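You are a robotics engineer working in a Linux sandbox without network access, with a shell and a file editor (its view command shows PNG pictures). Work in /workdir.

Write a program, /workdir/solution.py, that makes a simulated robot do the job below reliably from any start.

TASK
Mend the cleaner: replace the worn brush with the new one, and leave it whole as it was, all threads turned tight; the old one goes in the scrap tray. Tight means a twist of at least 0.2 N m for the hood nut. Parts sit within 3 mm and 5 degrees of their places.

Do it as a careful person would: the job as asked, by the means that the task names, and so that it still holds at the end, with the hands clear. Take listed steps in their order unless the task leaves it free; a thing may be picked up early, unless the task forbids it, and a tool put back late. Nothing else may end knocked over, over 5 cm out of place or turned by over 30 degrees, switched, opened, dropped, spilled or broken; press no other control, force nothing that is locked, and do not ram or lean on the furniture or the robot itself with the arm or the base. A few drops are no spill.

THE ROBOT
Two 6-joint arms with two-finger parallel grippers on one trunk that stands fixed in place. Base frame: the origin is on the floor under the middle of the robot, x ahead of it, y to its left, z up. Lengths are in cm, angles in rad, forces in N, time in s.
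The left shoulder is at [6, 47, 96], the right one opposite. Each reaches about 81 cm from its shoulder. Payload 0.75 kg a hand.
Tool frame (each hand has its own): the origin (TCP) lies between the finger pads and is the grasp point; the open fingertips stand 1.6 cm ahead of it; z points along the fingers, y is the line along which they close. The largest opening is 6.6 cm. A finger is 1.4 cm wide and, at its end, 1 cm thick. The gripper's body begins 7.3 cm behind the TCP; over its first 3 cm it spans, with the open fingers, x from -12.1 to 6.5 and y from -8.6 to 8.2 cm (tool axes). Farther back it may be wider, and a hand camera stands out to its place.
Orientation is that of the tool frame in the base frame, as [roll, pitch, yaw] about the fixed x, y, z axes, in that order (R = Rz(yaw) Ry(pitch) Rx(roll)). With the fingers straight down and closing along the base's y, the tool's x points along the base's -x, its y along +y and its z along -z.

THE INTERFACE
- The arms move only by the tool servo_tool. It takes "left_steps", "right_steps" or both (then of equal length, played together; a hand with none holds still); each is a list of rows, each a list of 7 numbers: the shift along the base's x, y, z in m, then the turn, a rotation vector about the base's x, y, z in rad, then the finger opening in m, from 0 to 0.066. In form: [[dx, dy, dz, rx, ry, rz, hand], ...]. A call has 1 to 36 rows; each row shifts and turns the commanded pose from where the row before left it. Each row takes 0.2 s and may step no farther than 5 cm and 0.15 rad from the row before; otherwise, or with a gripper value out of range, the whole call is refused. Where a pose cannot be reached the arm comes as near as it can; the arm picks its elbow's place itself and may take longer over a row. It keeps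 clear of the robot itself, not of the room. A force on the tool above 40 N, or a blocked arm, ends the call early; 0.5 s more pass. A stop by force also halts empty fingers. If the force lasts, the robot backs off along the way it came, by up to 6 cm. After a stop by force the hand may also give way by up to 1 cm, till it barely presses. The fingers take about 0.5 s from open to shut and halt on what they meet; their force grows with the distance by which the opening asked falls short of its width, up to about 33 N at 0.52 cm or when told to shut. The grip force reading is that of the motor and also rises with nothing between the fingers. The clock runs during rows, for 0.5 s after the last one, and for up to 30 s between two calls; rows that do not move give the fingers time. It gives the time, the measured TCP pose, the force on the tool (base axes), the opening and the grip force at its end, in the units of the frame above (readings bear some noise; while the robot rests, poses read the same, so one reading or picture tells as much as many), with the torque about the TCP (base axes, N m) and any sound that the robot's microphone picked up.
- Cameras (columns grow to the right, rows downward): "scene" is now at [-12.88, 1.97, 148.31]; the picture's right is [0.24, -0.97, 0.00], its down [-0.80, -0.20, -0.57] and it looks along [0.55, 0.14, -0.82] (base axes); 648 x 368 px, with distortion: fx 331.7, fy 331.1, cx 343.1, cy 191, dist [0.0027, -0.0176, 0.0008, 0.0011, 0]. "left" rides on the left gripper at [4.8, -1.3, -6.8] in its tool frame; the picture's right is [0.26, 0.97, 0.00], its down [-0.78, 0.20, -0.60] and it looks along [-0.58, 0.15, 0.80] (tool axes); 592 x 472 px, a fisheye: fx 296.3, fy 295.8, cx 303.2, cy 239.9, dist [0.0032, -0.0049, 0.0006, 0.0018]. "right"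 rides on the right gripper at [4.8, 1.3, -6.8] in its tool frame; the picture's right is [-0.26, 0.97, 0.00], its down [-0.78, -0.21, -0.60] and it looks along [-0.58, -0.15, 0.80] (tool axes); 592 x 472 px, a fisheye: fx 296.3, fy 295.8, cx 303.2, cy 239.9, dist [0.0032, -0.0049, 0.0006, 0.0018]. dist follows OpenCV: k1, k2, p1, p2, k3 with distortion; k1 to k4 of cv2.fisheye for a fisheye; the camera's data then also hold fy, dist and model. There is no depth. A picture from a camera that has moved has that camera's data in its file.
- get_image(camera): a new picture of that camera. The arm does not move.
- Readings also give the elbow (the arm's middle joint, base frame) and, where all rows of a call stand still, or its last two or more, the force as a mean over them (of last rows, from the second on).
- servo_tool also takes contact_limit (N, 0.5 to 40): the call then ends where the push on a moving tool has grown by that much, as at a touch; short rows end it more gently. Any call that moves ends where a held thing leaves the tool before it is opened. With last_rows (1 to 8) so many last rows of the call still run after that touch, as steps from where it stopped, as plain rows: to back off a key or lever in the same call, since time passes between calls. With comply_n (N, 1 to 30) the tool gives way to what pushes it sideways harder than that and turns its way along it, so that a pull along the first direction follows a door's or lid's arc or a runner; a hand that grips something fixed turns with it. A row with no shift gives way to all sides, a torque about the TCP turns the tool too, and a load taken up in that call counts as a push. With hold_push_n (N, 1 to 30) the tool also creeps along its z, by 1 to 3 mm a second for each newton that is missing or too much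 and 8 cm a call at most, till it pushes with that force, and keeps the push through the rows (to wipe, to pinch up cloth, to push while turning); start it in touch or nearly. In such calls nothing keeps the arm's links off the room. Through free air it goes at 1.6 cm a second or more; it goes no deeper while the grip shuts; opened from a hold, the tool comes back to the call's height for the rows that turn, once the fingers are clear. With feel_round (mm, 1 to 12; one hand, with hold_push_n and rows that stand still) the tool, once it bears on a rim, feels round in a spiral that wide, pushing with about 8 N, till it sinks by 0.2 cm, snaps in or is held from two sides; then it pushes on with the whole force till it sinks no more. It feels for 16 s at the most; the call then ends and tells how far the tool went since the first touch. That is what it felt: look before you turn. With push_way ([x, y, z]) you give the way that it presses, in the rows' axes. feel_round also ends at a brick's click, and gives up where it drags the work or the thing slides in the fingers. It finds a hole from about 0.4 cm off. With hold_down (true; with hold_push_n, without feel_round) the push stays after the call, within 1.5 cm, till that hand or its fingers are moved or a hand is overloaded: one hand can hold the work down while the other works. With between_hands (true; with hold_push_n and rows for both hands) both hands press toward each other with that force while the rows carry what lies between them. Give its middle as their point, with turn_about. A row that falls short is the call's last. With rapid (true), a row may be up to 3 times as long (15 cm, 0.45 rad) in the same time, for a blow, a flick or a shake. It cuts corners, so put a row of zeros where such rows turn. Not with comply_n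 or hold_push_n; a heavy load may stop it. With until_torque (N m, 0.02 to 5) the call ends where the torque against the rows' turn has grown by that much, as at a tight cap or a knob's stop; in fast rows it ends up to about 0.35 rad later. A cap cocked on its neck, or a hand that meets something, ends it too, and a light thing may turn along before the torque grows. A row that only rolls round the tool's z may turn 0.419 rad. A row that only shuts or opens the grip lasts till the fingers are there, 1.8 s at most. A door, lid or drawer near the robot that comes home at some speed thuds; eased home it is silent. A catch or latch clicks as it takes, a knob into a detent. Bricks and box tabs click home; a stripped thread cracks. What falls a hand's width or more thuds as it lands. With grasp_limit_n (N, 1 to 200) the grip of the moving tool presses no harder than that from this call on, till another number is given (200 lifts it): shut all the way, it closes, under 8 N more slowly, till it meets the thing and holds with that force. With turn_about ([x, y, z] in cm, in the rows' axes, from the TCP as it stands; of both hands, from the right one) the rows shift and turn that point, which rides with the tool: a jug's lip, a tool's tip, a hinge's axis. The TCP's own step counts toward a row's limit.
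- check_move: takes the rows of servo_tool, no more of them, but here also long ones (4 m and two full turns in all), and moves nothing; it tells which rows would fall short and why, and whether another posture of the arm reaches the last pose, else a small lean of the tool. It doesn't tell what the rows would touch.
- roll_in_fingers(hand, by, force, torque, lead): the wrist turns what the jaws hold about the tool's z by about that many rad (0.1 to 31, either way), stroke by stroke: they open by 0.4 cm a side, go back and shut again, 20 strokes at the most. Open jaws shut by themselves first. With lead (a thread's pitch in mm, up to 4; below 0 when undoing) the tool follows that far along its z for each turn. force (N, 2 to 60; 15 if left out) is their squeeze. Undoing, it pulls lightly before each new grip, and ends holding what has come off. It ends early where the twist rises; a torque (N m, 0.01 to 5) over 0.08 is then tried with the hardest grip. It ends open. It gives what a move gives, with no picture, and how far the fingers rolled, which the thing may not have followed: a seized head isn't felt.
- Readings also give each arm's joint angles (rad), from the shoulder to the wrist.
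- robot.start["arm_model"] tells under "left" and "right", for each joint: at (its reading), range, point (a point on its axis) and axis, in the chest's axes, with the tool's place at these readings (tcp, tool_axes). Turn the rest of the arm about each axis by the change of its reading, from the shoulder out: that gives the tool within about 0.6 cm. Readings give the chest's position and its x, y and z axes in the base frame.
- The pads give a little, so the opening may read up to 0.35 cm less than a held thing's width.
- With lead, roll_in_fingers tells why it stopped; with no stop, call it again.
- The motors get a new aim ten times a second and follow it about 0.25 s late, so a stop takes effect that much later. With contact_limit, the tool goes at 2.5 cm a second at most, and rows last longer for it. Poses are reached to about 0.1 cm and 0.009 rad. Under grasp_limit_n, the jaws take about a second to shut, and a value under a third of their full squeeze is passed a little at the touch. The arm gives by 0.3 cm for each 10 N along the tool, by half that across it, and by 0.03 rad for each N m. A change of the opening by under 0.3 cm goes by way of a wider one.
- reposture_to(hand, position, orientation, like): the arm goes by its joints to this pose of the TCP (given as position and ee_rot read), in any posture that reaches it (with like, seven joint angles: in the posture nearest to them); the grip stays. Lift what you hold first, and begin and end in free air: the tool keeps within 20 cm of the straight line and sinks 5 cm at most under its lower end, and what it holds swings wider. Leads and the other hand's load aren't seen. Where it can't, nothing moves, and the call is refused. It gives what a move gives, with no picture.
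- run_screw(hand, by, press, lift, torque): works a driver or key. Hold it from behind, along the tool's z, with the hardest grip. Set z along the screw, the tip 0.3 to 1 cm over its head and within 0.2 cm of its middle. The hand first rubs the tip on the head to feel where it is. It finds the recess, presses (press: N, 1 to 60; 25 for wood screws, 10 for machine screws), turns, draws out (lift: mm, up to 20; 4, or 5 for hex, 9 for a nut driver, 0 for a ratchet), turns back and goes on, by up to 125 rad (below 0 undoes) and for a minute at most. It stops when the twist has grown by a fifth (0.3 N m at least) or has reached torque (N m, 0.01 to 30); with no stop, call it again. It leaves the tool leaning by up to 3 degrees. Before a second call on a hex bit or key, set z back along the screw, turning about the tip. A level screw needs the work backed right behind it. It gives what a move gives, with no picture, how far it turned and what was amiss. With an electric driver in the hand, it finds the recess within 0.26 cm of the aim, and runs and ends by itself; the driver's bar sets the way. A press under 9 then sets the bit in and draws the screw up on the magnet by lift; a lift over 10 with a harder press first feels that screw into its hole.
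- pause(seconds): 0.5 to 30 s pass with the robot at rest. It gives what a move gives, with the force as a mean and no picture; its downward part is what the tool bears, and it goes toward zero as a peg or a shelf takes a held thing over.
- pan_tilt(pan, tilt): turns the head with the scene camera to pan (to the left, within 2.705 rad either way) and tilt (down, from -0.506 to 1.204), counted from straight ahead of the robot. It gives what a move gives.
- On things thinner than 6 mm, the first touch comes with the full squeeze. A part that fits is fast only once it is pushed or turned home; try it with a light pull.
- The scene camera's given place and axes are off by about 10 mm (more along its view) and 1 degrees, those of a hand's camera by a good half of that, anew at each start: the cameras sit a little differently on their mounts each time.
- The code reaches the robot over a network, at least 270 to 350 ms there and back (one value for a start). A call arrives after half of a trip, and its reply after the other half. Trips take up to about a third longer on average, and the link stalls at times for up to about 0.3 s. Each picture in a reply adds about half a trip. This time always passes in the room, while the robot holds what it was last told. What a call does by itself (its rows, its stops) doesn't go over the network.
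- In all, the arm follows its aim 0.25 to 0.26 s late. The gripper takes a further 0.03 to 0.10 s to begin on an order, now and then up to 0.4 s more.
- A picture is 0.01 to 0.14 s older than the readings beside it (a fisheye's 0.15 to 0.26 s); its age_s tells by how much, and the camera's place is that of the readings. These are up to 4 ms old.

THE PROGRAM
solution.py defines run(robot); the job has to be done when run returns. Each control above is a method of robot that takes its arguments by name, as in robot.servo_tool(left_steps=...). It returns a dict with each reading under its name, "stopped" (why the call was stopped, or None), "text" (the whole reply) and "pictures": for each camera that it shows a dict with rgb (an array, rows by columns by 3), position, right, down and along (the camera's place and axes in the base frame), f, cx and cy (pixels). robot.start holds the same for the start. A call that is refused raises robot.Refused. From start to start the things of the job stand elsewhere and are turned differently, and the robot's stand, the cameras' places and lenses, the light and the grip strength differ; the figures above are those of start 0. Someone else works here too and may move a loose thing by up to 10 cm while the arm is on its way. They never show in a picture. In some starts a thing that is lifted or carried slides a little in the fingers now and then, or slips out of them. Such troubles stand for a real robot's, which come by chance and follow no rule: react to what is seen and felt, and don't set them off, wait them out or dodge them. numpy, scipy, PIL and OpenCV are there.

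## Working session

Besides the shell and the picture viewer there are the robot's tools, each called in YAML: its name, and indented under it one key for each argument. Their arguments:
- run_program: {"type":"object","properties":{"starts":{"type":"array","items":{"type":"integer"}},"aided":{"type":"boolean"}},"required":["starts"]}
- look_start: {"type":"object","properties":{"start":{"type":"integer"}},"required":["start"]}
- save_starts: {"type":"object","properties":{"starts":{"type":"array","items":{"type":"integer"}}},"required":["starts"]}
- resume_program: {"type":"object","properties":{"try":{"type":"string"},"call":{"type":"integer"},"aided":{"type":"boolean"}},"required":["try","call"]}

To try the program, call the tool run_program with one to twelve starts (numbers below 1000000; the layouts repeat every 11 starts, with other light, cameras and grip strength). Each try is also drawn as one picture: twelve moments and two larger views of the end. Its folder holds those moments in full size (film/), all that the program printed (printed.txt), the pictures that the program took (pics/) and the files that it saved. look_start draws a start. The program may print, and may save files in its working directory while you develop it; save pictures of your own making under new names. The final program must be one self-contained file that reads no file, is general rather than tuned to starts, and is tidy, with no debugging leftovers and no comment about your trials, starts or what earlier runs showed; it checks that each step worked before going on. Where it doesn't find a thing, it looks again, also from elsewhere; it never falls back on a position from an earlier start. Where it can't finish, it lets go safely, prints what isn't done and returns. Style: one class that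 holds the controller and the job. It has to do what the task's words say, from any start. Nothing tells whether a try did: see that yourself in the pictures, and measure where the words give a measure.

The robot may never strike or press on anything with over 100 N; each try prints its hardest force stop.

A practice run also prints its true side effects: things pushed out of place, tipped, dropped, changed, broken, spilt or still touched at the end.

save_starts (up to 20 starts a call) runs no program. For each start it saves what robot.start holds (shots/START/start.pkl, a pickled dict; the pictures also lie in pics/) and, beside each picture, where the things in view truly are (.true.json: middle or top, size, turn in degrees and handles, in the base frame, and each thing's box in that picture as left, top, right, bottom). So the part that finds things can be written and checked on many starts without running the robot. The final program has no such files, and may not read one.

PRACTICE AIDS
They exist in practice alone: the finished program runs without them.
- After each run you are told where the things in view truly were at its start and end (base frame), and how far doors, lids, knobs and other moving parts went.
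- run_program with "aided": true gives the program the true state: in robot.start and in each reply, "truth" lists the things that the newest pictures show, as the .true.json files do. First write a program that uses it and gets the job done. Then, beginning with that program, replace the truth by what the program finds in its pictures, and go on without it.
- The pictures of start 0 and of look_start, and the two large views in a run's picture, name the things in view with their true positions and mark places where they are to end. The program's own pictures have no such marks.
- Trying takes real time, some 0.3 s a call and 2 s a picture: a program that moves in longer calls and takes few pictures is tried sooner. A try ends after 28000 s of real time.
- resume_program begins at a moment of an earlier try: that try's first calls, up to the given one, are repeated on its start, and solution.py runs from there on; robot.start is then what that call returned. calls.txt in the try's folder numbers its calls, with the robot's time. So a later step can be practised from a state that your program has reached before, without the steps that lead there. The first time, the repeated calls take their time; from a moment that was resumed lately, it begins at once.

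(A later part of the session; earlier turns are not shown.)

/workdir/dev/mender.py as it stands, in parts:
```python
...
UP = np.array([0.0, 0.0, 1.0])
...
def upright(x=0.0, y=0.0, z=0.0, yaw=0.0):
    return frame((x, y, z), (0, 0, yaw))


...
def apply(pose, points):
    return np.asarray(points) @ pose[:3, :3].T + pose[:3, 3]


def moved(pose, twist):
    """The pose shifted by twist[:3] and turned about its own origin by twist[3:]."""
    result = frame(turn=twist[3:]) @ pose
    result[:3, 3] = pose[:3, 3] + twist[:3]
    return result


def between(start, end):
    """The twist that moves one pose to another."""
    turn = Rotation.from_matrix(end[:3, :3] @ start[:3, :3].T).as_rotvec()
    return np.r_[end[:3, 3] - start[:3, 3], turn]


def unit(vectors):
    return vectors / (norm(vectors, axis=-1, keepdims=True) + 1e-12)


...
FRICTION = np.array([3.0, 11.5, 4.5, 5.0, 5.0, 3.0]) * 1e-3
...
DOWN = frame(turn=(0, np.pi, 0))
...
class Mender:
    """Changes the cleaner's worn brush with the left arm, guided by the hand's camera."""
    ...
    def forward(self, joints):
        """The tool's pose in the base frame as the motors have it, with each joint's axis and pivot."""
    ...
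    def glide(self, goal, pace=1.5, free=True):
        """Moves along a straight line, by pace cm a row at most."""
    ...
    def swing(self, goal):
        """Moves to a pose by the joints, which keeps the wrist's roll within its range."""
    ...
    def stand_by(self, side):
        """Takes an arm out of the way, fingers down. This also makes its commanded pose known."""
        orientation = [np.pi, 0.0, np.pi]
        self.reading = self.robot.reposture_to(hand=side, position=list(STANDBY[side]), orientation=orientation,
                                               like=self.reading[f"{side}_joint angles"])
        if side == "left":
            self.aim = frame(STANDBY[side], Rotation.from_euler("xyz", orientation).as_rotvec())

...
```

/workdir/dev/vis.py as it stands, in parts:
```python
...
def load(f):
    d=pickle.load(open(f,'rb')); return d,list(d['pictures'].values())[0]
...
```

```bash
cd /workdir && cut -c1-200 runs/018_start0/log.txt | sed -n '12,75p'
```

```text
[  10   11.8] mount [ 4.97 -1.38 -7.53] [-0.5595, -0.4272, 1.259]
[  10   11.8] > sight_cleaner_from_head
[  11   11.8]   search 0.87 [58.49 18.53 78.64 45.84  0.  ] 0.6s
[  11   11.8]   fitc m=0.81 [-57.27  36.58  74.55]
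[  11   11.8] stand True [53.3  17.41 73.76 45.7   0.  ]
[  11   11.8] > sight_cleaner_from_hand
[  12   19.6]   move 21 [  -5.     3.    22.6 -180.     0. ] err [-0.21  0.25 -0.94] dq [ 1.69 11.57 11.52  4.19  1.15  0.8 ] F [-2.9  2.5 -1.6] gap 6.61
[  13   19.6]      TRUE bearing bridge [(0.0, -0.0, 9.7, 0.0, 0)]
[  13   19.6]   search 0.72 [0.5 2.  8.4 0.  0. ] 0.4s
[  13   19.6]   fitc m=0.51 [-10.45   0.26  29.99]
[  13   19.6]   look m=0.75 hand [  -5.18    1.33   21.76 -179.78    1.39] corr [ 0.34 -0.28 -0.67] 1.1deg
[  14   26.2]   move 9 [  -3.     -1.     18.6  -111.25    0.  ] err [ 0.16  0.08 -0.22] dq [-2.14  1.89  3.87 -2.65 -1.88 -4.32] F [0.  0.3 0.8] gap 6.61
[  15   26.2]   look m=0.89 hand [  -2.74   -0.98   18.39 -111.4     0.35] corr [ 0.1  -0.06  0.01] 0.2deg
[  16   32.9]   move 20 [  3.    -1.    17.6  -53.95   0.  ] err [0.13 0.14 0.36] dq [-2.54 -5.85 -1.28 -1.34  7.71  1.46] F [-16.6   9.   -2.5] gap 6.61
[  17   32.9]   look m=0.87 hand [  3.    -0.78  17.79 -53.83   0.65] corr [-0.13  0.08 -0.17] 0.6deg
[  18   39.1]   move 19 [ -3.     4.    16.6  134.16   0.  ] err [ 0.12  0.   -0.47] dq [ 0.06 10.89 -2.32 -6.07 -1.    1.22] F [ 9.6 -6.1  0.6] gap 6.61
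[  19   39.1]   look m=0.93 hand [ -2.86   4.07  16.14 133.78   0.66] corr [0.03 0.07 0.01] 0.4deg
[  19   39.1] stand True [52.01 18.66 73.56 45.16  0.  ]
[  19   39.1] > scene_view
[  20   45.2]   move 15 [  3.16  34.18  38.44 134.84   0.  ] err [-0.12  0.2   0.45] dq [ -1.25 -12.88  -4.67  -0.26   4.3   -3.98] F [-4.9 -0.4 -6.3] gap 6.61
[  21   45.2]   fitc m=0.80 [-57.42  35.09  74.55]
[  21   45.2] search 0.91 [-18.    6.8   0.  -90.    0. ] 1.4s
[  21   45.2] spot tray True m=0.85 [-18.08   6.96  -0.03 -89.61   0.06]
[  21   45.2] search 0.57 [14.8 14.   0.   0.   0. ] 0.0s
[  21   45.2] spot brush True m=0.89 [14.49 13.99 -0.    0.    0.02]
[  21   45.2] > plan_parking hood
[  21   45.2] parking [ 0. 11.  0.  0.  0.]
[  21   45.2] > plan_parking guard
[  21   45.2] parking [18.  7.  0.  0.  0.]
[  21   45.2] > plan_parking bridge
[  21   45.2] parking [-17.  -5.   0.   0.   0.]
[  21   45.2] > plan_parking nut
[  21   45.2] parking [-11.  15.   0.   0.   0.]
[  21   45.2] > plan_parking nut
[  21   45.2] parking [-16.  16.   0.   0.   0.]
[  21   45.2] == step 1
[  21   45.2] > unscrew nut
[  22   49.5]   fingers 4.1 {} 4.1 0.1 [  3.05  34.4   38.95 134.74   0.59]
[  23   56.3]   move 26 [ -5.6   -0.01  16.2  -46.95   0.65] err [ 0.15 -0.12  0.15] dq [ -1.12   6.55 -16.89  -3.58  12.53   1.14] F [ 3. -3.  1.] gap 4.1
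[  24   58.5]   move 3 [ -5.6   -0.01  15.3  -46.95   0.65] err [ 0.06 -0.08  0.37] dq [ -1.12  -1.15 -10.6    0.45   9.95  -3.  ] F [-2.9  2.8  1.3] gap 4.1
[  25   58.5]      TRUE fitted brush [(1.77, 0.07, 6.7, 0.0, 0)]
[  25   58.5]   look m=0.80 hand [ -5.59  -0.11  15.61 -46.82   0.57] corr [-0.05 -0.02 -0.06] 0.3deg
[  26   61.8]   move 4 [ -5.61  -0.03  13.3  -46.68   0.57] err [ 0.02 -0.07  0.03] dq [-0.26  0.54 -1.88  0.27 -1.2  -3.  ] F [-6.6  5.  -1.1] gap 4.1
[  27   63.2]   fingers 0 {'grasp_limit_n': 200} 2.34 33.2 [ -5.56  -0.05  13.33 -46.75   0.66]
[  28   66.8]   roll 2.5 {} ->2.489 [  -5.71   -0.05   13.34 -120.93    0.22] M [ 0.37  0.45 -0.04] gap 2.34
[  29   69.2]   push 4 [  -5.71   -0.05   14.54 -120.93    0.22] err [-0.02  0.01 -1.06] dq [  0.    17.26   4.82   0.96 -13.08   2.16] F [ -4.5   3.4 -16.3] gap 2.34
[  31   71.8]   fingers 4.1 {} 4.15 0.1 [  -5.73    0.     13.46 -120.8     0.7 ]
[  32   74.0]   move 3 [  -5.73    0.     13.86 -120.8     0.7 ] err [ 0.   -0.01 -0.05] dq [ 0.    4.13 -5.83 -0.01  5.7   0.04] F [ 5.8 -4.1  0.9] gap 4.15
[  33   77.5]   roll -2.5 {} ->-2.489 [ -5.71   0.02  13.81 -46.13   1.3 ] M [-0.25 -0.26  0.01] gap 4.15
[  34   77.5]   look m=0.87 hand [ -5.73  -0.    13.84 -46.12   1.23] corr [-0.02 -0.02  0.03] 0.1deg
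[  35   80.5]   move 3 [ -5.61  -0.03  13.38 -46.65   0.55] err [-0.01  0.   -0.39] dq [ 0.08 10.03 -5.08  0.36  2.58  1.  ] F [10.5 -7.6  0.8] gap 4.15
[  36   82.7]   move 3 [ -5.61  -0.03  13.38 -46.65   0.55] err [-0.01  0.01 -0.4 ] dq [ 0.08  8.03 -1.09  0.37 -1.41  1.  ] F [-3.6  2.4 -2.9] gap 4.15
[  37   85.1]   move 3 [ -5.61  -0.03  13.38 -46.65   0.55] err [-0.01 -0.   -0.34] dq [ 0.08  8.03 -3.09  0.36  0.59  1.  ] F [ 6.2 -4.5 -2.7] gap 4.15
[  38   87.3]   move 3 [ -5.61  -0.03  13.38 -46.65   0.55] err [-0.01 -0.01 -0.07] dq [ 0.08  3.03 -3.09  0.36  2.59  1.  ] F [10.  -7.8 -1. ] gap 4.15
[  39   87.3]      TRUE hood nut [(5.59, 0.07, 11.9, 0.0, 0), (-5.59, 0.07, 12.0, -76.0, 0)]
[  39   88.7]   fingers 0 {'grasp_limit_n': 200} 2.38 32.9 [ -5.63   0.02  13.25 -46.59   0.56]
[  40   92.3]   roll 2.5 {} ->2.485 [  -5.68   -0.02   13.37 -120.98    0.03] M [ 0.25  0.45 -0.04] gap 2.38
[  41   94.7]   push 4 [  -5.68   -0.02   14.57 -120.98    0.03] err [-0.01  0.06 -1.1 ] dq [  0.    14.2   11.95  -0.01 -19.14   0.06] F [  6.6  -5.7 -12.5] gap 2.38
[  43   98.1]   fingers 4.1 {} 4.11 0.1 [  -5.69    0.03   13.41 -120.98    0.39]
[  44  100.3]   move 3 [  -5.69    0.03   13.81 -120.98    0.39] err [ 0.   -0.02  0.16] dq [ 0.   -0.83 -3.88 -0.    4.71  0.02] F [ 9.5 -6.8  0.6] gap 4.11
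[  45  103.9]   roll -2.5 {} ->-2.491 [ -5.64  -0.08  14.19 -46.11   0.56] M [-0.02  0.13  0.05] gap 4.11
[  46  103.9]   look m=0.80 hand [ -5.64  -0.05  14.14 -46.07   0.61] corr [-0.    0.03 -0.05] 0.1deg
[  47  107.1]   move 3 [ -5.61  -0.02  13.46 -46.61   0.54] err [ 0.02  0.07 -0.05] dq [ 0.05  0.38  0.95 -1.59  1.78  8.  ] F [ 0.1 -0.1 -2.9] gap 4.11
[  48  108.5]   fingers 0 {'grasp_limit_n': 200} 2.34 33.6 [ -5.63   0.02  13.41 -46.38   0.52]
```

```bash
cd /workdir && cut -c1-220 runs/018_start0/log.txt | awk -F'[][ ]+' '$2>=94' | head -90
```

```text
[  94  206.6]   move 3 [ -5.61  -0.02  13.86 -46.72   0.54] err [ 0.03 -0.1   0.01] dq [ 0.18 -0.23 -0.04 -1.61 -4.82 -1.  ] F [ 9.7 -7.6  0.5] gap 4.13
[  95  206.6]      TRUE hood nut [(5.59, 0.07, 11.9, 0.0, 0), (-5.59, 0.07, 12.4, -166.0, 0)]
[  95  207.9]   fingers 0 {'grasp_limit_n': 200} 2.4 33.1 [ -5.54  -0.11  13.87 -46.84   0.82]
[  96  211.6]   roll 2.5 {} ->2.485 [  -5.79   -0.09   14.03 -121.18    0.5 ] M [-0.22 -0.2   0.01] gap 2.4
[  97  213.9]   push 4 [  -5.79   -0.09   15.23 -121.18    0.5 ] err [-0.04  0.01  0.1 ] dq [ 0.   -1.42 -0.95  1.99  2.37 -4.95] F [-0.3 -0.6 -2.1] gap 2.4
[  98  216.2]   push 3 [  -5.83   -0.09   16.72 -121.43    0.51] err [-0.    0.02 -0.14] dq [ 0.    3.55 -1.55  0.    1.99 -0.01] F [ 2.9 -1.7 -1.5] gap 2.4
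[  99  216.2] look m=0.85 hand [  -5.79   -0.09   16.58 -121.27    0.31] corr [ 0.04 -0.02 -0.01] 0.2deg held m=0.78 [-0.35  0.01  2.36] [0.82 1.28] at [ -5.62   0.21  14.21 -74.44   1.47]
[  99  216.2] > plan_parking nut
[  99  216.2] parking [-11.  15.   0.   0.   0.]
[  99  216.2] > put_down
[ 100  220.9]   move 10 [ -11.29   14.86   16.97 -166.83    1.52] err [0.15 0.02 0.74] dq [ -4.93 -20.45   1.34   1.93   4.04  -5.68] F [-1.7  1.9  0. ] gap 2.4
[ 101  224.9]   move 7 [ -11.29   14.86    5.87 -166.83    1.52] err [ 0.01 -0.3   0.8 ] dq [ -1.93 -16.37  -8.39   4.69  15.64  -5.54] F [-5.1  4.7 -0.4] gap 2.4
[ 102  224.9]   look m=0.50 hand [ -11.28   14.56    6.67 -166.86    1.37] corr [0. 0. 0.] 0.0deg held m=0.80 [-0.49  0.06  2.49] [3.11 0.51] at [ -10.87   14.75    4.17 -120.04    2.01]
[ 103  229.1]   push 10 [ -11.33   14.84    2.11 -166.82    3.16] err [-0.12 -0.21  0.32] dq [ 2.59 -4.42 -8.32  1.79 12.71 -0.7 ] F [ 2.5 -3.6 -2. ] gap 2.4
[ 105  231.7]   fingers 4.1 {} 4.1 0.1 [ -11.45   14.84    2.57 -166.92    3.43]
[ 106  235.7]   push 12 [ -11.45   14.84   16.2  -166.92    3.43] err [-0.1  -0.28  0.37] dq [  3.    -2.66 -10.43   0.23   5.1    0.65] F [-4.1  2.6 -0.8] gap 4.1
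[ 107  235.7] look m=0.50 hand [ -11.56   14.56   16.57 -167.08    3.38] corr [0. 0. 0.] 0.0deg
[ 107  235.7] search 1.00 [-11.38  14.67   0.     0.     0.  ] 0.0s
[ 107  235.7] spot nut True m=0.87 [-11.42  14.62  -0.01  -0.     0.01]
[ 107  235.7] == step 2
[ 107  235.7] > unscrew nut
[ 108  238.0]   fingers 4.1 {} 4.1 0.1 [ -11.55   14.29   16.97 -167.13    3.38]
[ 109  238.0]      TRUE red-ended solar panel [(44.55, 12.59, 1.5, 90.0, 0)]
[ 109  244.7]   move 25 [  5.57  -0.    16.2  -35.06   0.57] err [ 0.06 -0.53  0.06] dq [  3.35  32.43 -62.64  -3.42  33.92   4.13] F [-8.6  3.9 -1.8] gap 4.1
[ 110  247.0]   move 3 [  5.57  -0.    15.3  -35.06   0.57] err [-0.02 -0.44 -0.43] dq [  3.35  31.33 -44.31  -1.41  19.69   4.  ] F [10.7 -5.7 -1.4] gap 4.1
[ 111  247.0]   look m=0.82 hand [  5.55  -0.47  14.86 -34.99   0.74] corr [ 0.   -0.02 -0.01] 0.1deg
[ 112  250.1]   move 4 [  5.57  -0.    13.3  -35.01   0.62] err [-0.08 -0.39  0.1 ] dq [  3.69  17.09 -35.61  -0.08  19.63   2.  ] F [-7.9  3.9 -1.9] gap 4.1
[ 113  252.3]   move 3 [  5.57  -0.    13.3  -35.01   0.62] err [ 0.16 -0.4   0.29] dq [ -0.31  13.09 -34.61  -0.08  15.63   2.  ] F [-4.   2.  -3.6] gap 4.1
[ 114  254.5]   move 3 [  5.57  -0.    13.3  -35.01   0.62] err [ 0.17 -0.44  0.66] dq [ -0.31   8.09 -37.61  -0.08  19.63   2.  ] F [-9.6  4.  -2.4] gap 4.1
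[ 115  256.7]   move 3 [  5.57  -0.    13.3  -35.01   0.62] err [ 0.18 -0.53  0.74] dq [ -0.31   3.09 -30.61   0.92   8.63  -5.  ] F [-10.    3.4  -2.7] gap 4.1
[ 116  258.9]   move 3 [  5.57  -0.    13.3  -35.01   0.62] err [ 0.23 -0.67  0.8 ] dq [ -0.31   3.09 -32.61   0.92   3.63   2.  ] F [-5.2  2.9 -2. ] gap 4.1
[ 117  258.9]      TRUE hood nut [(5.59, 0.07, 11.9, 2.0, 0), (-11.31, 14.71, 0.7, 73.0, 0)]
[ 117  260.3]   fingers 0 {'grasp_limit_n': 200} 0.0 19.1 [  5.8   -1.31  15.04 -35.12   3.08]
[ 117  260.3] MISHAP the fingers missed the nut
[ 118  262.5] push 3 [  5.8   -1.31  16.2  -35.12   3.08] err [ 0.22 -0.71  1.29] dq [  0.     4.19 -49.79   0.97  15.6    0.19] F [ 7.  -3.4  2.2] gap 0.0
[ 118  262.5] > unscrew nut
[ 119  263.9]   fingers 4.1 {} 4.09 0.0 [  6.15  -2.72  18.81 -35.07   6.26]
[ 120  266.3]   move 4 [  5.57  -0.    16.2  -35.     0.62] err [ 0.24 -0.53  0.83] dq [ -1.31   2.16 -31.61   0.86   5.56  -0.85] F [-3.   1.  -0.1] gap 4.09
[ 121  268.5]   move 3 [  5.57  -0.    15.3  -35.     0.62] err [-0.2  -0.45 -0.06] dq [  5.69  14.05 -24.26   0.88   5.32   4.  ] F [ 7.6 -3.9 -0.6] gap 4.09
[ 122  268.5]   look m=0.83 hand [  5.4   -0.44  15.25 -35.01   0.75] corr [0.03 0.02 0.01] 0.1deg
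[ 123  271.7]   move 4 [  5.57  -0.    13.3  -34.97   0.65] err [ 0.21 -0.49  0.73] dq [ -0.76  -1.97 -20.86   0.25   0.23   1.  ] F [-9.5  4.3 -3.2] gap 4.09
[ 124  273.9]   move 3 [  5.57  -0.    13.3  -34.97   0.65] err [ 0.06 -0.53  1.03] dq [  1.24  -1.97 -30.86   2.25  13.23  -3.  ] F [-3.7  2.1 -1.3] gap 4.09
[ 125  276.1]   move 3 [  5.57  -0.    13.3  -34.97   0.65] err [ 0.24 -0.4   0.52] dq [ -0.76  -1.97 -13.86  -2.75  -4.77   2.  ] F [-1.   0.3 -2.5] gap 4.09
[ 126  278.2]   move 3 [  5.57  -0.    13.3  -34.97   0.65] err [-0.01 -0.33  0.73] dq [  1.24  -1.97 -20.86   2.25  11.23  -3.  ] F [-4.6  1.4  0.3] gap 4.09
[ 127  280.4]   move 3 [  5.57  -0.    13.3  -34.97   0.65] err [ 0.21 -0.49  0.73] dq [ -0.76  -1.97 -20.86   0.25   0.23   2.  ] F [ 5.  -2.  -0.2] gap 4.09
[ 128  281.8]   fingers 0 {'grasp_limit_n': 200} 2.38 33.4 [  5.99  -0.19  13.93 -34.52   0.83]
[ 129  285.4]   roll 2.5 {} ->2.494 [   5.51   -0.25   14.09 -108.85    0.12] M [-0.03  0.56  0.  ] gap 2.33
[ 130  285.4]   !! servo_tool stopped in row 7 (left hand): the held thing left the tool; the commanded pose is now the measured one []
[ 130  287.5]   push 4 [   5.51   -0.25   15.29 -108.85    0.12] err [ 0.14 -0.28  0.58] dq [  0.     4.91 -28.54  -2.01  15.63   4.06] F [10.1 -6.4  2.3] gap 0.0
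[ 130  287.5] MISHAP the nut left the fingers
[ 130  287.5] > pick nut
[ 131  288.9]   fingers 4.1 {} 4.08 0.0 [   5.66   -0.57   16.06 -108.36    1.78]
[ 131  288.9]   > find nut
[ 131  288.9]     > scene_view
[ 132  295.5]       move 25 [  3.01  34.22  38.52 135.06   0.  ] err [-0.24  0.19  0.86] dq [-13.9  -11.54 -19.75  19.91  19.28  -4.08] F [-2.9  0.4  1. ] gap 4.08
[ 133  295.5]       fitc m=0.84 [-57.64  34.92  74.39]
[ 133  295.5]     search 0.70 [-9.2  0.   0.   0.   0. ] 0.1s
[ 133  295.5]     spot nut True m=0.73 [-9.22  0.33 -0.    0.    0.  ]
[ 134  304.2]     move 24 [  -9.48    0.33   16.13 -180.     17.19] err [-0.04  0.06  0.64] dq [ -7.98 -30.97  28.59  22.49 -29.28 -20.74] F [ 3.5 -5.6  0.4] gap 4.08
[ 135  304.2]     look m=0.92 hand [ -9.5    0.36  16.86 179.6   15.77] corr [ 0.02 -0.03  0.09] 0.1deg
[ 135  304.2]     search 0.90 [-9.22  0.08  0.    0.    0.  ] 0.0s
[ 135  304.2]     spot nut True m=0.46 [-9.22  0.08 -0.02 -0.    0.01]
[ 136  308.6]   move 3 [  -9.48    0.08   16.13 -180.     17.19] err [-0.05  0.11  0.54] dq [ -6.38 -28.37  28.34  18.97 -26.21 -15.92] F [ 7.4 -9.1  1.2] gap 4.08
[ 137  311.7]   move 7 [  -9.48    0.08    4.27 -180.     17.19] err [-0.2   0.44  0.18] dq [ -3.38 -30.32  49.03  17.12 -38.3  -14.74] F [-0.5 -0.5 -2.5] gap 4.08
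[ 138  311.7]   look m=0.55 hand [ -9.67   0.44   4.42 179.45  16.01] corr [ 0.01 -0.07 -0.04] 0.1deg
[ 138  311.7]   search 0.87 [-9.22  0.08  0.    0.    0.  ] 0.0s
[ 138  311.7]   search 0.91 [-9.2  0.   0.   0.   0. ] 0.0s
[ 138  311.7]   spot nut False m=0.34 [-9.22  0.08 -0.02 -0.    0.01]
[ 138  311.7] MISHAP the nut has moved
[ 139  316.2] push 10 [ -9.67   0.44  16.14 179.45  16.01] err [-0.11  0.05  0.46] dq [ -5.   -22.44  20.78  18.4  -21.46 -13.68] F [-0.2  1.  -0.7] gap 4.08
[ 139  316.2] > pick nut
[ 140  317.5]   fingers 4.1 {} 4.08 0.1 [ -9.89   0.68  16.14 178.66  13.85]
[ 140  317.5]   > find nut
[ 141  320.9]     move 3 [  -9.48    0.08   16.13 -180.     17.19] err [-0.2   0.15 -0.07] dq [ -3.23 -12.97  21.75  18.63 -19.55 -13.72] F [ 2.2 -2.1 -2.8] gap 4.08
[ 142  320.9]     look m=0.88 hand [ -9.66   0.22  16.06 179.4   16.04] corr [ 0.01 -0.01 -0.  ] 0.1deg
[ 142  320.9]     search 0.91 [-9.22 -0.05  0.    0.    0.  ] 0.0s
[ 142  320.9]     spot nut True m=0.48 [-9.2   0.03 -0.02  0.    0.01]
[ 143  325.1]   move 3 [ -9.46   0.03  16.13 180.    17.19] err [-0.1   0.21  0.08] dq [ -3.16 -14.18  19.97  13.71 -13.12 -16.12] F [-3.3  3.3 -2.5] gap 4.08
[ 144  328.1]   move 7 [ -9.46   0.03   4.28 180.    17.19] err [-0.21  0.38 -0.25] dq [ -1.16 -15.26  36.6   11.51 -32.05 -13.09] F [ 7.5 -8.2 -2.3] gap 4.08
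[ 145  328.1]   look m=0.58 hand [ -9.68   0.42   4.03 179.21  16.3 ] corr [-0.01  0.   -0.  ] 0.0deg
[ 145  328.1]   search 0.87 [-9.2   0.03  0.    0.    0.  ] 0.0s
[ 145  328.1]   search 0.87 [-9.2  0.   0.   0.   0. ] 0.0s
[ 145  328.1]   spot nut False m=0.27 [-9.2   0.03 -0.02  0.    0.01]
[ 145  328.1] MISHAP the nut has moved
[ 146  332.8] push 11 [ -9.68   0.42  16.14 179.21  16.3 ] err [-0.11  0.19 -0.02] dq [ -3.   -10.52  16.64  13.81 -11.51 -12.35] F [ 0.9 -0.4  0.7] gap 4.08
[ 146  332.8] > pick nut
[ 147  334.2]   fingers 4.1 {} 4.08 0.2 [ -9.83   0.75  15.7  178.24  15.33]
[ 147  334.2]   > find nut
[ 148  337.6]     move 3 [ -9.46   0.03  16.13 180.    17.19] err [-0.06  0.11 -0.39] dq [ -2.85  -2.08  14.85  10.52 -14.91 -11.83] F [ 7.7 -9.4 -0.1] gap 4.08
[ 149  337.6]     look m=0.87 hand [ -9.52   0.17  15.71 179.34  16.49] corr [-0.    0.02 -0.03] 0.1deg
```

```bash
cd /workdir && cat > dev/bias.py <<'E'
import sys,glob,pickle; sys.path.insert(0,'/workdir/dev')
from mender import *
np.set_printoptions(precision=2,suppress=True,linewidth=220)
GIVE=np.array([10,7,5.5,55,18,100])*1e-3
for f in sorted(glob.glob(sys.argv[1]+'/ov/*.pkl')):
    d=pickle.load(open(f,'rb')); m=Mender.__new__(Mender); m.__dict__.update(d); r=m.reading
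    q=m.joints; T,a,p=m.forward(q); w=apply(T,-19.97*UP)
    tau=np.r_[np.cross(a[:3],w-p[:3])@r.get('left_mean force',r['left_force'])/100,a[3:]@r['left_moment']]
    C=m.forward(q-GIVE*(tau-[0,.6,0,0,0,0]))[0]; b=between(m.aim,C); b0=between(m.aim,T)
    ww=apply(m.aim,-19.97*UP)-p[1]; u=unit(ww); wb=apply(C,-19.97*UP)-apply(m.aim,-19.97*UP)
    print(f[-8:-4],'r %.1f q4 %.2f q7 %.1f'%(norm(ww),q[2],q[5]),'meas',b0[:3],b0[3:]*1e3,'cmd',b[:3],b[3:]*1e3,'wr %.2f'%(wb@u),'sag',m.sag*1e3)
E
python3 dev/bias.py runs/018_start0 | cut -c1-230
```

```text
0004 r 43.3 q4 1.75 q7 0.1 meas [-0.02  0.05 -0.11] [0.32 3.99 0.  ] cmd [-0.01  0.03 -0.29] [ 2.65 15.1   0.5 ] wr -0.08 sag [0. 0. 0. 0. 0. 0.]
0006 r 43.3 q4 1.75 q7 0.1 meas [-0.02  0.   -0.1 ] [ 0.7   7.97 -0.  ] cmd [-0.02  0.06 -0.3 ] [ 4.61 21.36 -0.05] wr -0.02 sag [0. 0. 0. 0. 0. 0.]
0008 r 43.3 q4 1.75 q7 0.1 meas [-0.03  0.   -0.05] [ 0.43  4.98 -0.  ] cmd [-0.02  0.02 -0.17] [ 2.21 16.65  2.21] wr 0.03 sag [0. 0. 0. 0. 0. 0.]
0010 r 43.3 q4 1.75 q7 0.1 meas [-0.06 -0.05 -0.07] [ 2.74  7.78 -1.66] cmd [ 0.06  0.04 -0.17] [ 8.73 12.63  2.37] wr 0.04 sag [0. 0. 0. 0. 0. 0.]
0011 r 43.3 q4 1.75 q7 0.1 meas [-0.06 -0.05 -0.07] [ 2.74  7.78 -1.66] cmd [ 0.06  0.04 -0.17] [ 8.73 12.63  2.37] wr 0.04 sag [0. 0. 0. 0. 0. 0.]
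0013 r 55.8 q4 1.01 q7 1.4 meas [-0.32  0.02 -0.94] [11.15 21.93 -0.71] cmd [-0.31  0.04 -1.03] [17.06 22.09 -8.01] wr -0.11 sag [ 1.69 11.57  6.75  4.19  1.15  0.  ]
0015 r 56.9 q4 0.90 q7 2.6 meas [-0.22  0.15 -1.05] [12.22 20.06 -3.79] cmd [-0.19  0.18 -1.49] [20.21 20.92 -5.12] wr -0.14 sag [ 0.62 12.52  8.69  2.87  0.22  0.  ]
0017 r 57.9 q4 0.81 q7 -2.8 meas [-0.26  0.23 -0.59] [ 9.34 19.96  3.52] cmd [-0.38  0.18 -1.27] [10.27 37.44  4.29] wr -0.03 sag [-0.23 10.57  8.26  2.42  2.72  0.  ]
0019 r 51.5 q4 1.31 q7 0.6 meas [-0.22  0.24 -1.23] [19.26 22.08  0.42] cmd [-0.4   0.11 -1.18] [12.94 23.7   3.65] wr -0.21 sag [-0.21 13.83  7.56  0.6   2.42  0.  ]
0021 r 43.4 q4 1.74 q7 0.1 meas [-0.15  0.04 -0.11] [ 0.68 10.58 -2.53] cmd [-0.05  0.02 -0.01] [-2.15 14.39 -2.46] wr 0.12 sag [-0.58  9.97  6.16  0.52  3.7  -1.19]
0025 r 54.7 q4 1.08 q7 -2.5 meas [-0.11  0.22 -0.38] [12.54 15.92 -2.02] cmd [-0.34  0.04 -1.09] [13.18 30.43 -0.66] wr 0.06 sag [-1.25 11.93  2.11 -0.42  8.2  -2.09]
0034 r 54.7 q4 1.09 q7 -2.5 meas [-0.2   0.28 -0.7 ] [16.3  18.51  9.04] cmd [-0.2   0.26 -0.83] [21.33 21.5   6.37] wr 0.09 sag [-1.25 13.34 -0.2  -0.42  9.55 -2.99]
0046 r 54.5 q4 1.09 q7 -2.5 meas [-0.09  0.21 -0.81] [17.25 18.41  7.99] cmd [-0.18  0.12 -0.92] [22.32 15.72 -2.53] wr 0.08 sag [-1.23 21.82 -4.14 -0.42 11.49 -1.79]
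0055 r 54.6 q4 1.09 q7 -2.5 meas [-0.19  0.3  -0.99] [22.59 24.57  6.28] cmd [-0.09  0.33 -0.78] [18.87 19.14  9.72] wr 0.07 sag [-1.23 22.44 -5.86 -0.9  13.71 -0.44]
0064 r 54.4 q4 1.10 q7 -2.5 meas [-0.17  0.24 -0.94] [18.33 24.24  8.03] cmd [-0.09  0.18 -0.69] [20.49 18.98  6.2 ] wr 0.20 sag [-1.73 21.83 -5.49 -0.72 14.06 -1.79]
0073 r 54.4 q4 1.09 q7 -2.5 meas [-0.17  0.2  -0.85] [17.86 25.39  5.88] cmd [-0.07  0.23 -0.8 ] [17.25 23.05  2.93] wr 0.17 sag [-1.54 22.7  -6.22 -0.55 13.56 -2.09]
0083 r 54.4 q4 1.10 q7 -2.5 meas [-0.15  0.22 -0.96] [18.02 23.3   1.76] cmd [-0.08  0.21 -0.54] [19.87 16.09 -5.09] wr 0.16 sag [-1.54 23.31 -7.8  -1.96 14.95 -3.89]
0093 r 54.7 q4 1.08 q7 -2.5 meas [-0.1   0.19 -1.03] [17.34 21.74  4.52] cmd [-0.07  0.24 -0.96] [19.71 14.03 -0.13] wr 0.01 sag [-1.54 23.55 -7.66 -1.49 15.92 -4.94]
0099 r 54.9 q4 1.06 q7 2.5 meas [-0.11  0.24 -1.17] [22.7  25.89 -4.03] cmd [-0.19  0.06 -0.87] [16.83 23.73 -6.85] wr 0.13 sag [-1.49 23.55 -7.67 -1.97 14.47 -5.24]
0102 r 38.3 q4 1.96 q7 1.8 meas [0.08 0.1  0.26] [ 9.85 14.75 -5.42] cmd [ 0.14 -0.05  0.24] [ 9.09 19.32  3.32] wr 0.56 sag [-3.42 13.46 -9.3   0.01 17.94 -7.94]
0107 r 40.3 q4 1.86 q7 1.7 meas [ 0.11 -0.1   0.11] [ 8.54 10.76 -7.89] cmd [ 0.19 -0.16 -0.01] [ 7.06 17.32  4.29] wr 0.55 sag [-3.42 13.46 -9.3   0.01 17.94 -7.94]
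0111 r 57.0 q4 0.83 q7 -2.5 meas [ 0.13 -0.07 -1.13] [17.44 29.58 -4.69] cmd [ 0.24 -0.14 -0.44] [ 5.63 19.58  1.71] wr 0.55 sag [ -1.41  23.81 -13.35  -1.43  22.44  -6.74]
0122 r 56.9 q4 0.85 q7 -2.5 meas [-0.09 -0.25 -1.41] [19.09 37.   -6.57] cmd [-0.08 -0.35 -1.09] [10.7  33.65 -6.5 ] wr 0.49 sag [  0.56  42.02 -27.52  -1.46  35.79  -4.75]
0133 r 42.4 q4 1.73 q7 0.1 meas [ 0.15 -0.06  0.97] [-15.22  30.37  -0.17] cmd [ 0.46 -0.01  0.57] [-10.26  40.47   4.08] wr 1.16 sag [ -0.73  38.55 -39.67  -1.53  39.    -5.05]
0135 r 53.4 q4 1.17 q7 1.7 meas [ 0.04  0.07 -0.18] [-3.06 23.31 -8.28] cmd [ 0.27  0.34 -0.23] [-2.51 20.73 -0.93] wr 0.11 sag [ -2.08  33.38 -37.65   0.72  36.75  -5.05]
0138 r 52.1 q4 1.28 q7 1.8 meas [-0.29  0.34 -0.35] [-1.59 22.77 -4.59] cmd [-0.05  0.4   0.01] [-3.8  18.65 -1.48] wr -0.16 sag [ -4.45  23.03 -33.6    5.22  32.25  -7.75]
0142 r 53.6 q4 1.15 q7 1.7 meas [-0.07  0.04 -0.31] [-2.36 27.79 -3.41] cmd [-0.05 -0.04  0.25] [-7.51 21.43 -7.11] wr 0.21 sag [ -5.41  19.14 -31.57   7.47  30.    -9.1 ]
0145 r 52.2 q4 1.27 q7 1.8 meas [-0.15  0.21 -0.28] [-5.56 20.89 -5.64] cmd [-0.33  0.18 -0.21] [-10.45  24.28  -0.13] wr -0.20 sag [ -6.71  10.3  -27.52  11.97  25.5  -11.8 ]
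0149 r 53.7 q4 1.14 q7 1.7 meas [ 0.06  0.08 -0.19] [-4.59 24.48 -4.31] cmd [0.09 0.09 0.  ] [-12.91  24.48  -7.15] wr 0.11 sag [ -7.56   9.68 -25.5   14.22  23.25 -13.15]
0152 r 52.2 q4 1.28 q7 1.8 meas [-0.43  0.46 -0.51] [  0.94  27.12 -10.59] cmd [-0.23  0.49 -0.14] [ 1.   22.18 -9.94] wr -0.29 sag [ -7.54   5.71 -21.45  16.67  18.75 -15.85]
```

```bash
cd /workdir && cat > dev/x_moves.py <<'E'
from mender import *
import pickle
def go(m):
    rng=np.random.default_rng(1); rec=[]
    m.stand_by('right'); m.stand_by('left')
    m.stand=inv(upright(55.5,15.2,74,np.pi/4))
    bias=np.zeros(6); n=[0]
    def send(cmds,**k):
        for first in range(0,len(cmds),36):
            rows=[]; q0=m.joints
            for c in cmds[first:first+36]:
                pose=moved(m.forward(c)[0],-bias); step=between(m.aim,pose); rows.append([*(step[:3]/100).tolist(),*step[3:].tolist(),.04]); m.aim=pose
            m.reading=m.robot.servo_tool(left_steps=rows,**k)
            rec.append(dict(q0=q0,cmds=np.array(cmds[first:first+36]),bias=bias.copy(),aim=m.aim,rows=np.array(rows),r={a:b for a,b in m.reading.items() if a.startswith('left') or a in('t','stopped','text')},last=first+36>=len(cmds)))
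        n[0]+=1; bias[:]+=max(.3,1/n[0])*between(m.forward(cmds[-1])[0],m.forward(m.joints)[0]); m.sag[:]=0; m.friction=FRICTION.copy()
        return True
    m.send=send
    spots=[(-5.6,0),(0,0),(5.6,0),(-12,15),(0,0),(18,10),(0,12),(5.6,0),(-18,7),(0,0),(-12,15),(5.6,0),(14,14),(0,0),(-5.6,0),(0,0)]
    for x,y in spots:
        yaw=rng.choice([0,0,0,2.3]); G=upright(x,y,19,yaw)@DOWN; m.swing(G)
        z=15 if y==0 else 10.5
        m.glide(upright(x,y,z+1,yaw)@DOWN)
        for k in range(4): m.glide(upright(x+rng.normal()*.05,y+rng.normal()*.05,z,yaw)@DOWN)
        m.glide(G)
        pickle.dump((rec,{k:getattr(m,k) for k in('zero','limits','pivots','axes','tool')}),open('rec.pkl','wb'))
E
echo '{"exp":"x_moves"}' > dev/cfg.json
```

```text
(no output)
```

run_program:
  starts: [7,10]

```text
start 7: the program ran to its end; ended at 312 s after 114 calls; force stops 0; side effects: none; picture: runs/019_start7/film.png
truly, at the start (base frame, cm): new brush middle [50.6, 28.8, 76.3], turned 52.0 degrees; brush hood middle [55.5, 15.2, 81.3], turned -135.0 degrees; splash guard middle [55.5, 15.2, 84.8], turned -135.0 degrees; hood nut middle [59.5, 19.2, 85.9], turned -135.0 degrees; hood nut middle [51.5, 11.2, 85.9], turned -135.0 degrees; scrap top [42.2, 9.4, 74.6], turned -134.0 degrees; scrap tray middle [42.2, 9.4, 75.5], turned -134.0 degrees
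truly, at the end (base frame, cm): new brush middle [50.6, 28.8, 76.3], turned 52.0 degrees; brush hood middle [55.5, 15.2, 81.3], turned -135.0 degrees; splash guard middle [55.5, 15.2, 84.8], turned -135.0 degrees; hood nut middle [59.5, 19.2, 85.9], turned -135.0 degrees; hood nut middle [51.5, 11.2, 85.9], turned -135.0 degrees; scrap top [42.2, 9.4, 74.6], turned -134.0 degrees; scrap tray middle [42.2, 9.4, 75.5], turned -134.0 degrees; hold-down bar middle [76.7, 36.4, 74.6], turned -46.0 degrees; leaflet middle [80.1, -11.5, 87.3], turned -136.0 degrees; hold-down bar middle [80.3, 40.0, 74.6], turned -45.0 degrees
done
calls 114 t 312.0 real 232 cpu 4

start 10: the program ran to its end; ended at 316 s after 114 calls; force stops 0; side effects: none; picture: runs/019_start10/film.png
truly, at the start (base frame, cm): new brush middle [56.3, 38.2, 76.3], turned 62.0 degrees; brush hood middle [55.5, 15.2, 81.3], turned -135.0 degrees; splash guard middle [55.5, 15.2, 84.8], turned -135.0 degrees; hood nut middle [59.5, 19.2, 85.9], turned -135.0 degrees; hood nut middle [51.5, 11.2, 85.9], turned -135.0 degrees; scrap top [44.3, 6.0, 74.6], turned -162.0 degrees; scrap tray middle [44.3, 6.0, 75.5], turned -162.0 degrees; leaflet middle [74.1, -4.8, 87.3], turned -144.0 degrees
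truly, at the end (base frame, cm): new brush middle [56.3, 38.2, 76.3], turned 62.0 degrees; brush hood middle [55.5, 15.2, 81.3], turned -135.0 degrees; splash guard middle [55.5, 15.2, 84.8], turned -135.0 degrees; hood nut middle [59.5, 19.2, 85.9], turned -135.0 degrees; hood nut middle [51.5, 11.2, 85.9], turned -135.0 degrees; scrap top [44.3, 6.0, 74.6], turned -162.0 degrees; scrap tray middle [44.3, 6.0, 75.5], turned -162.0 degrees; leaflet middle [74.1, -4.8, 87.3], turned -144.0 degrees; hold-down bar middle [76.7, 36.4, 74.6], turned -46.0 degrees; hold-down bar middle [80.3, 40.0, 74.6], turned -45.0 degrees
done
calls 114 t 315.8 real 233 cpu 4
```

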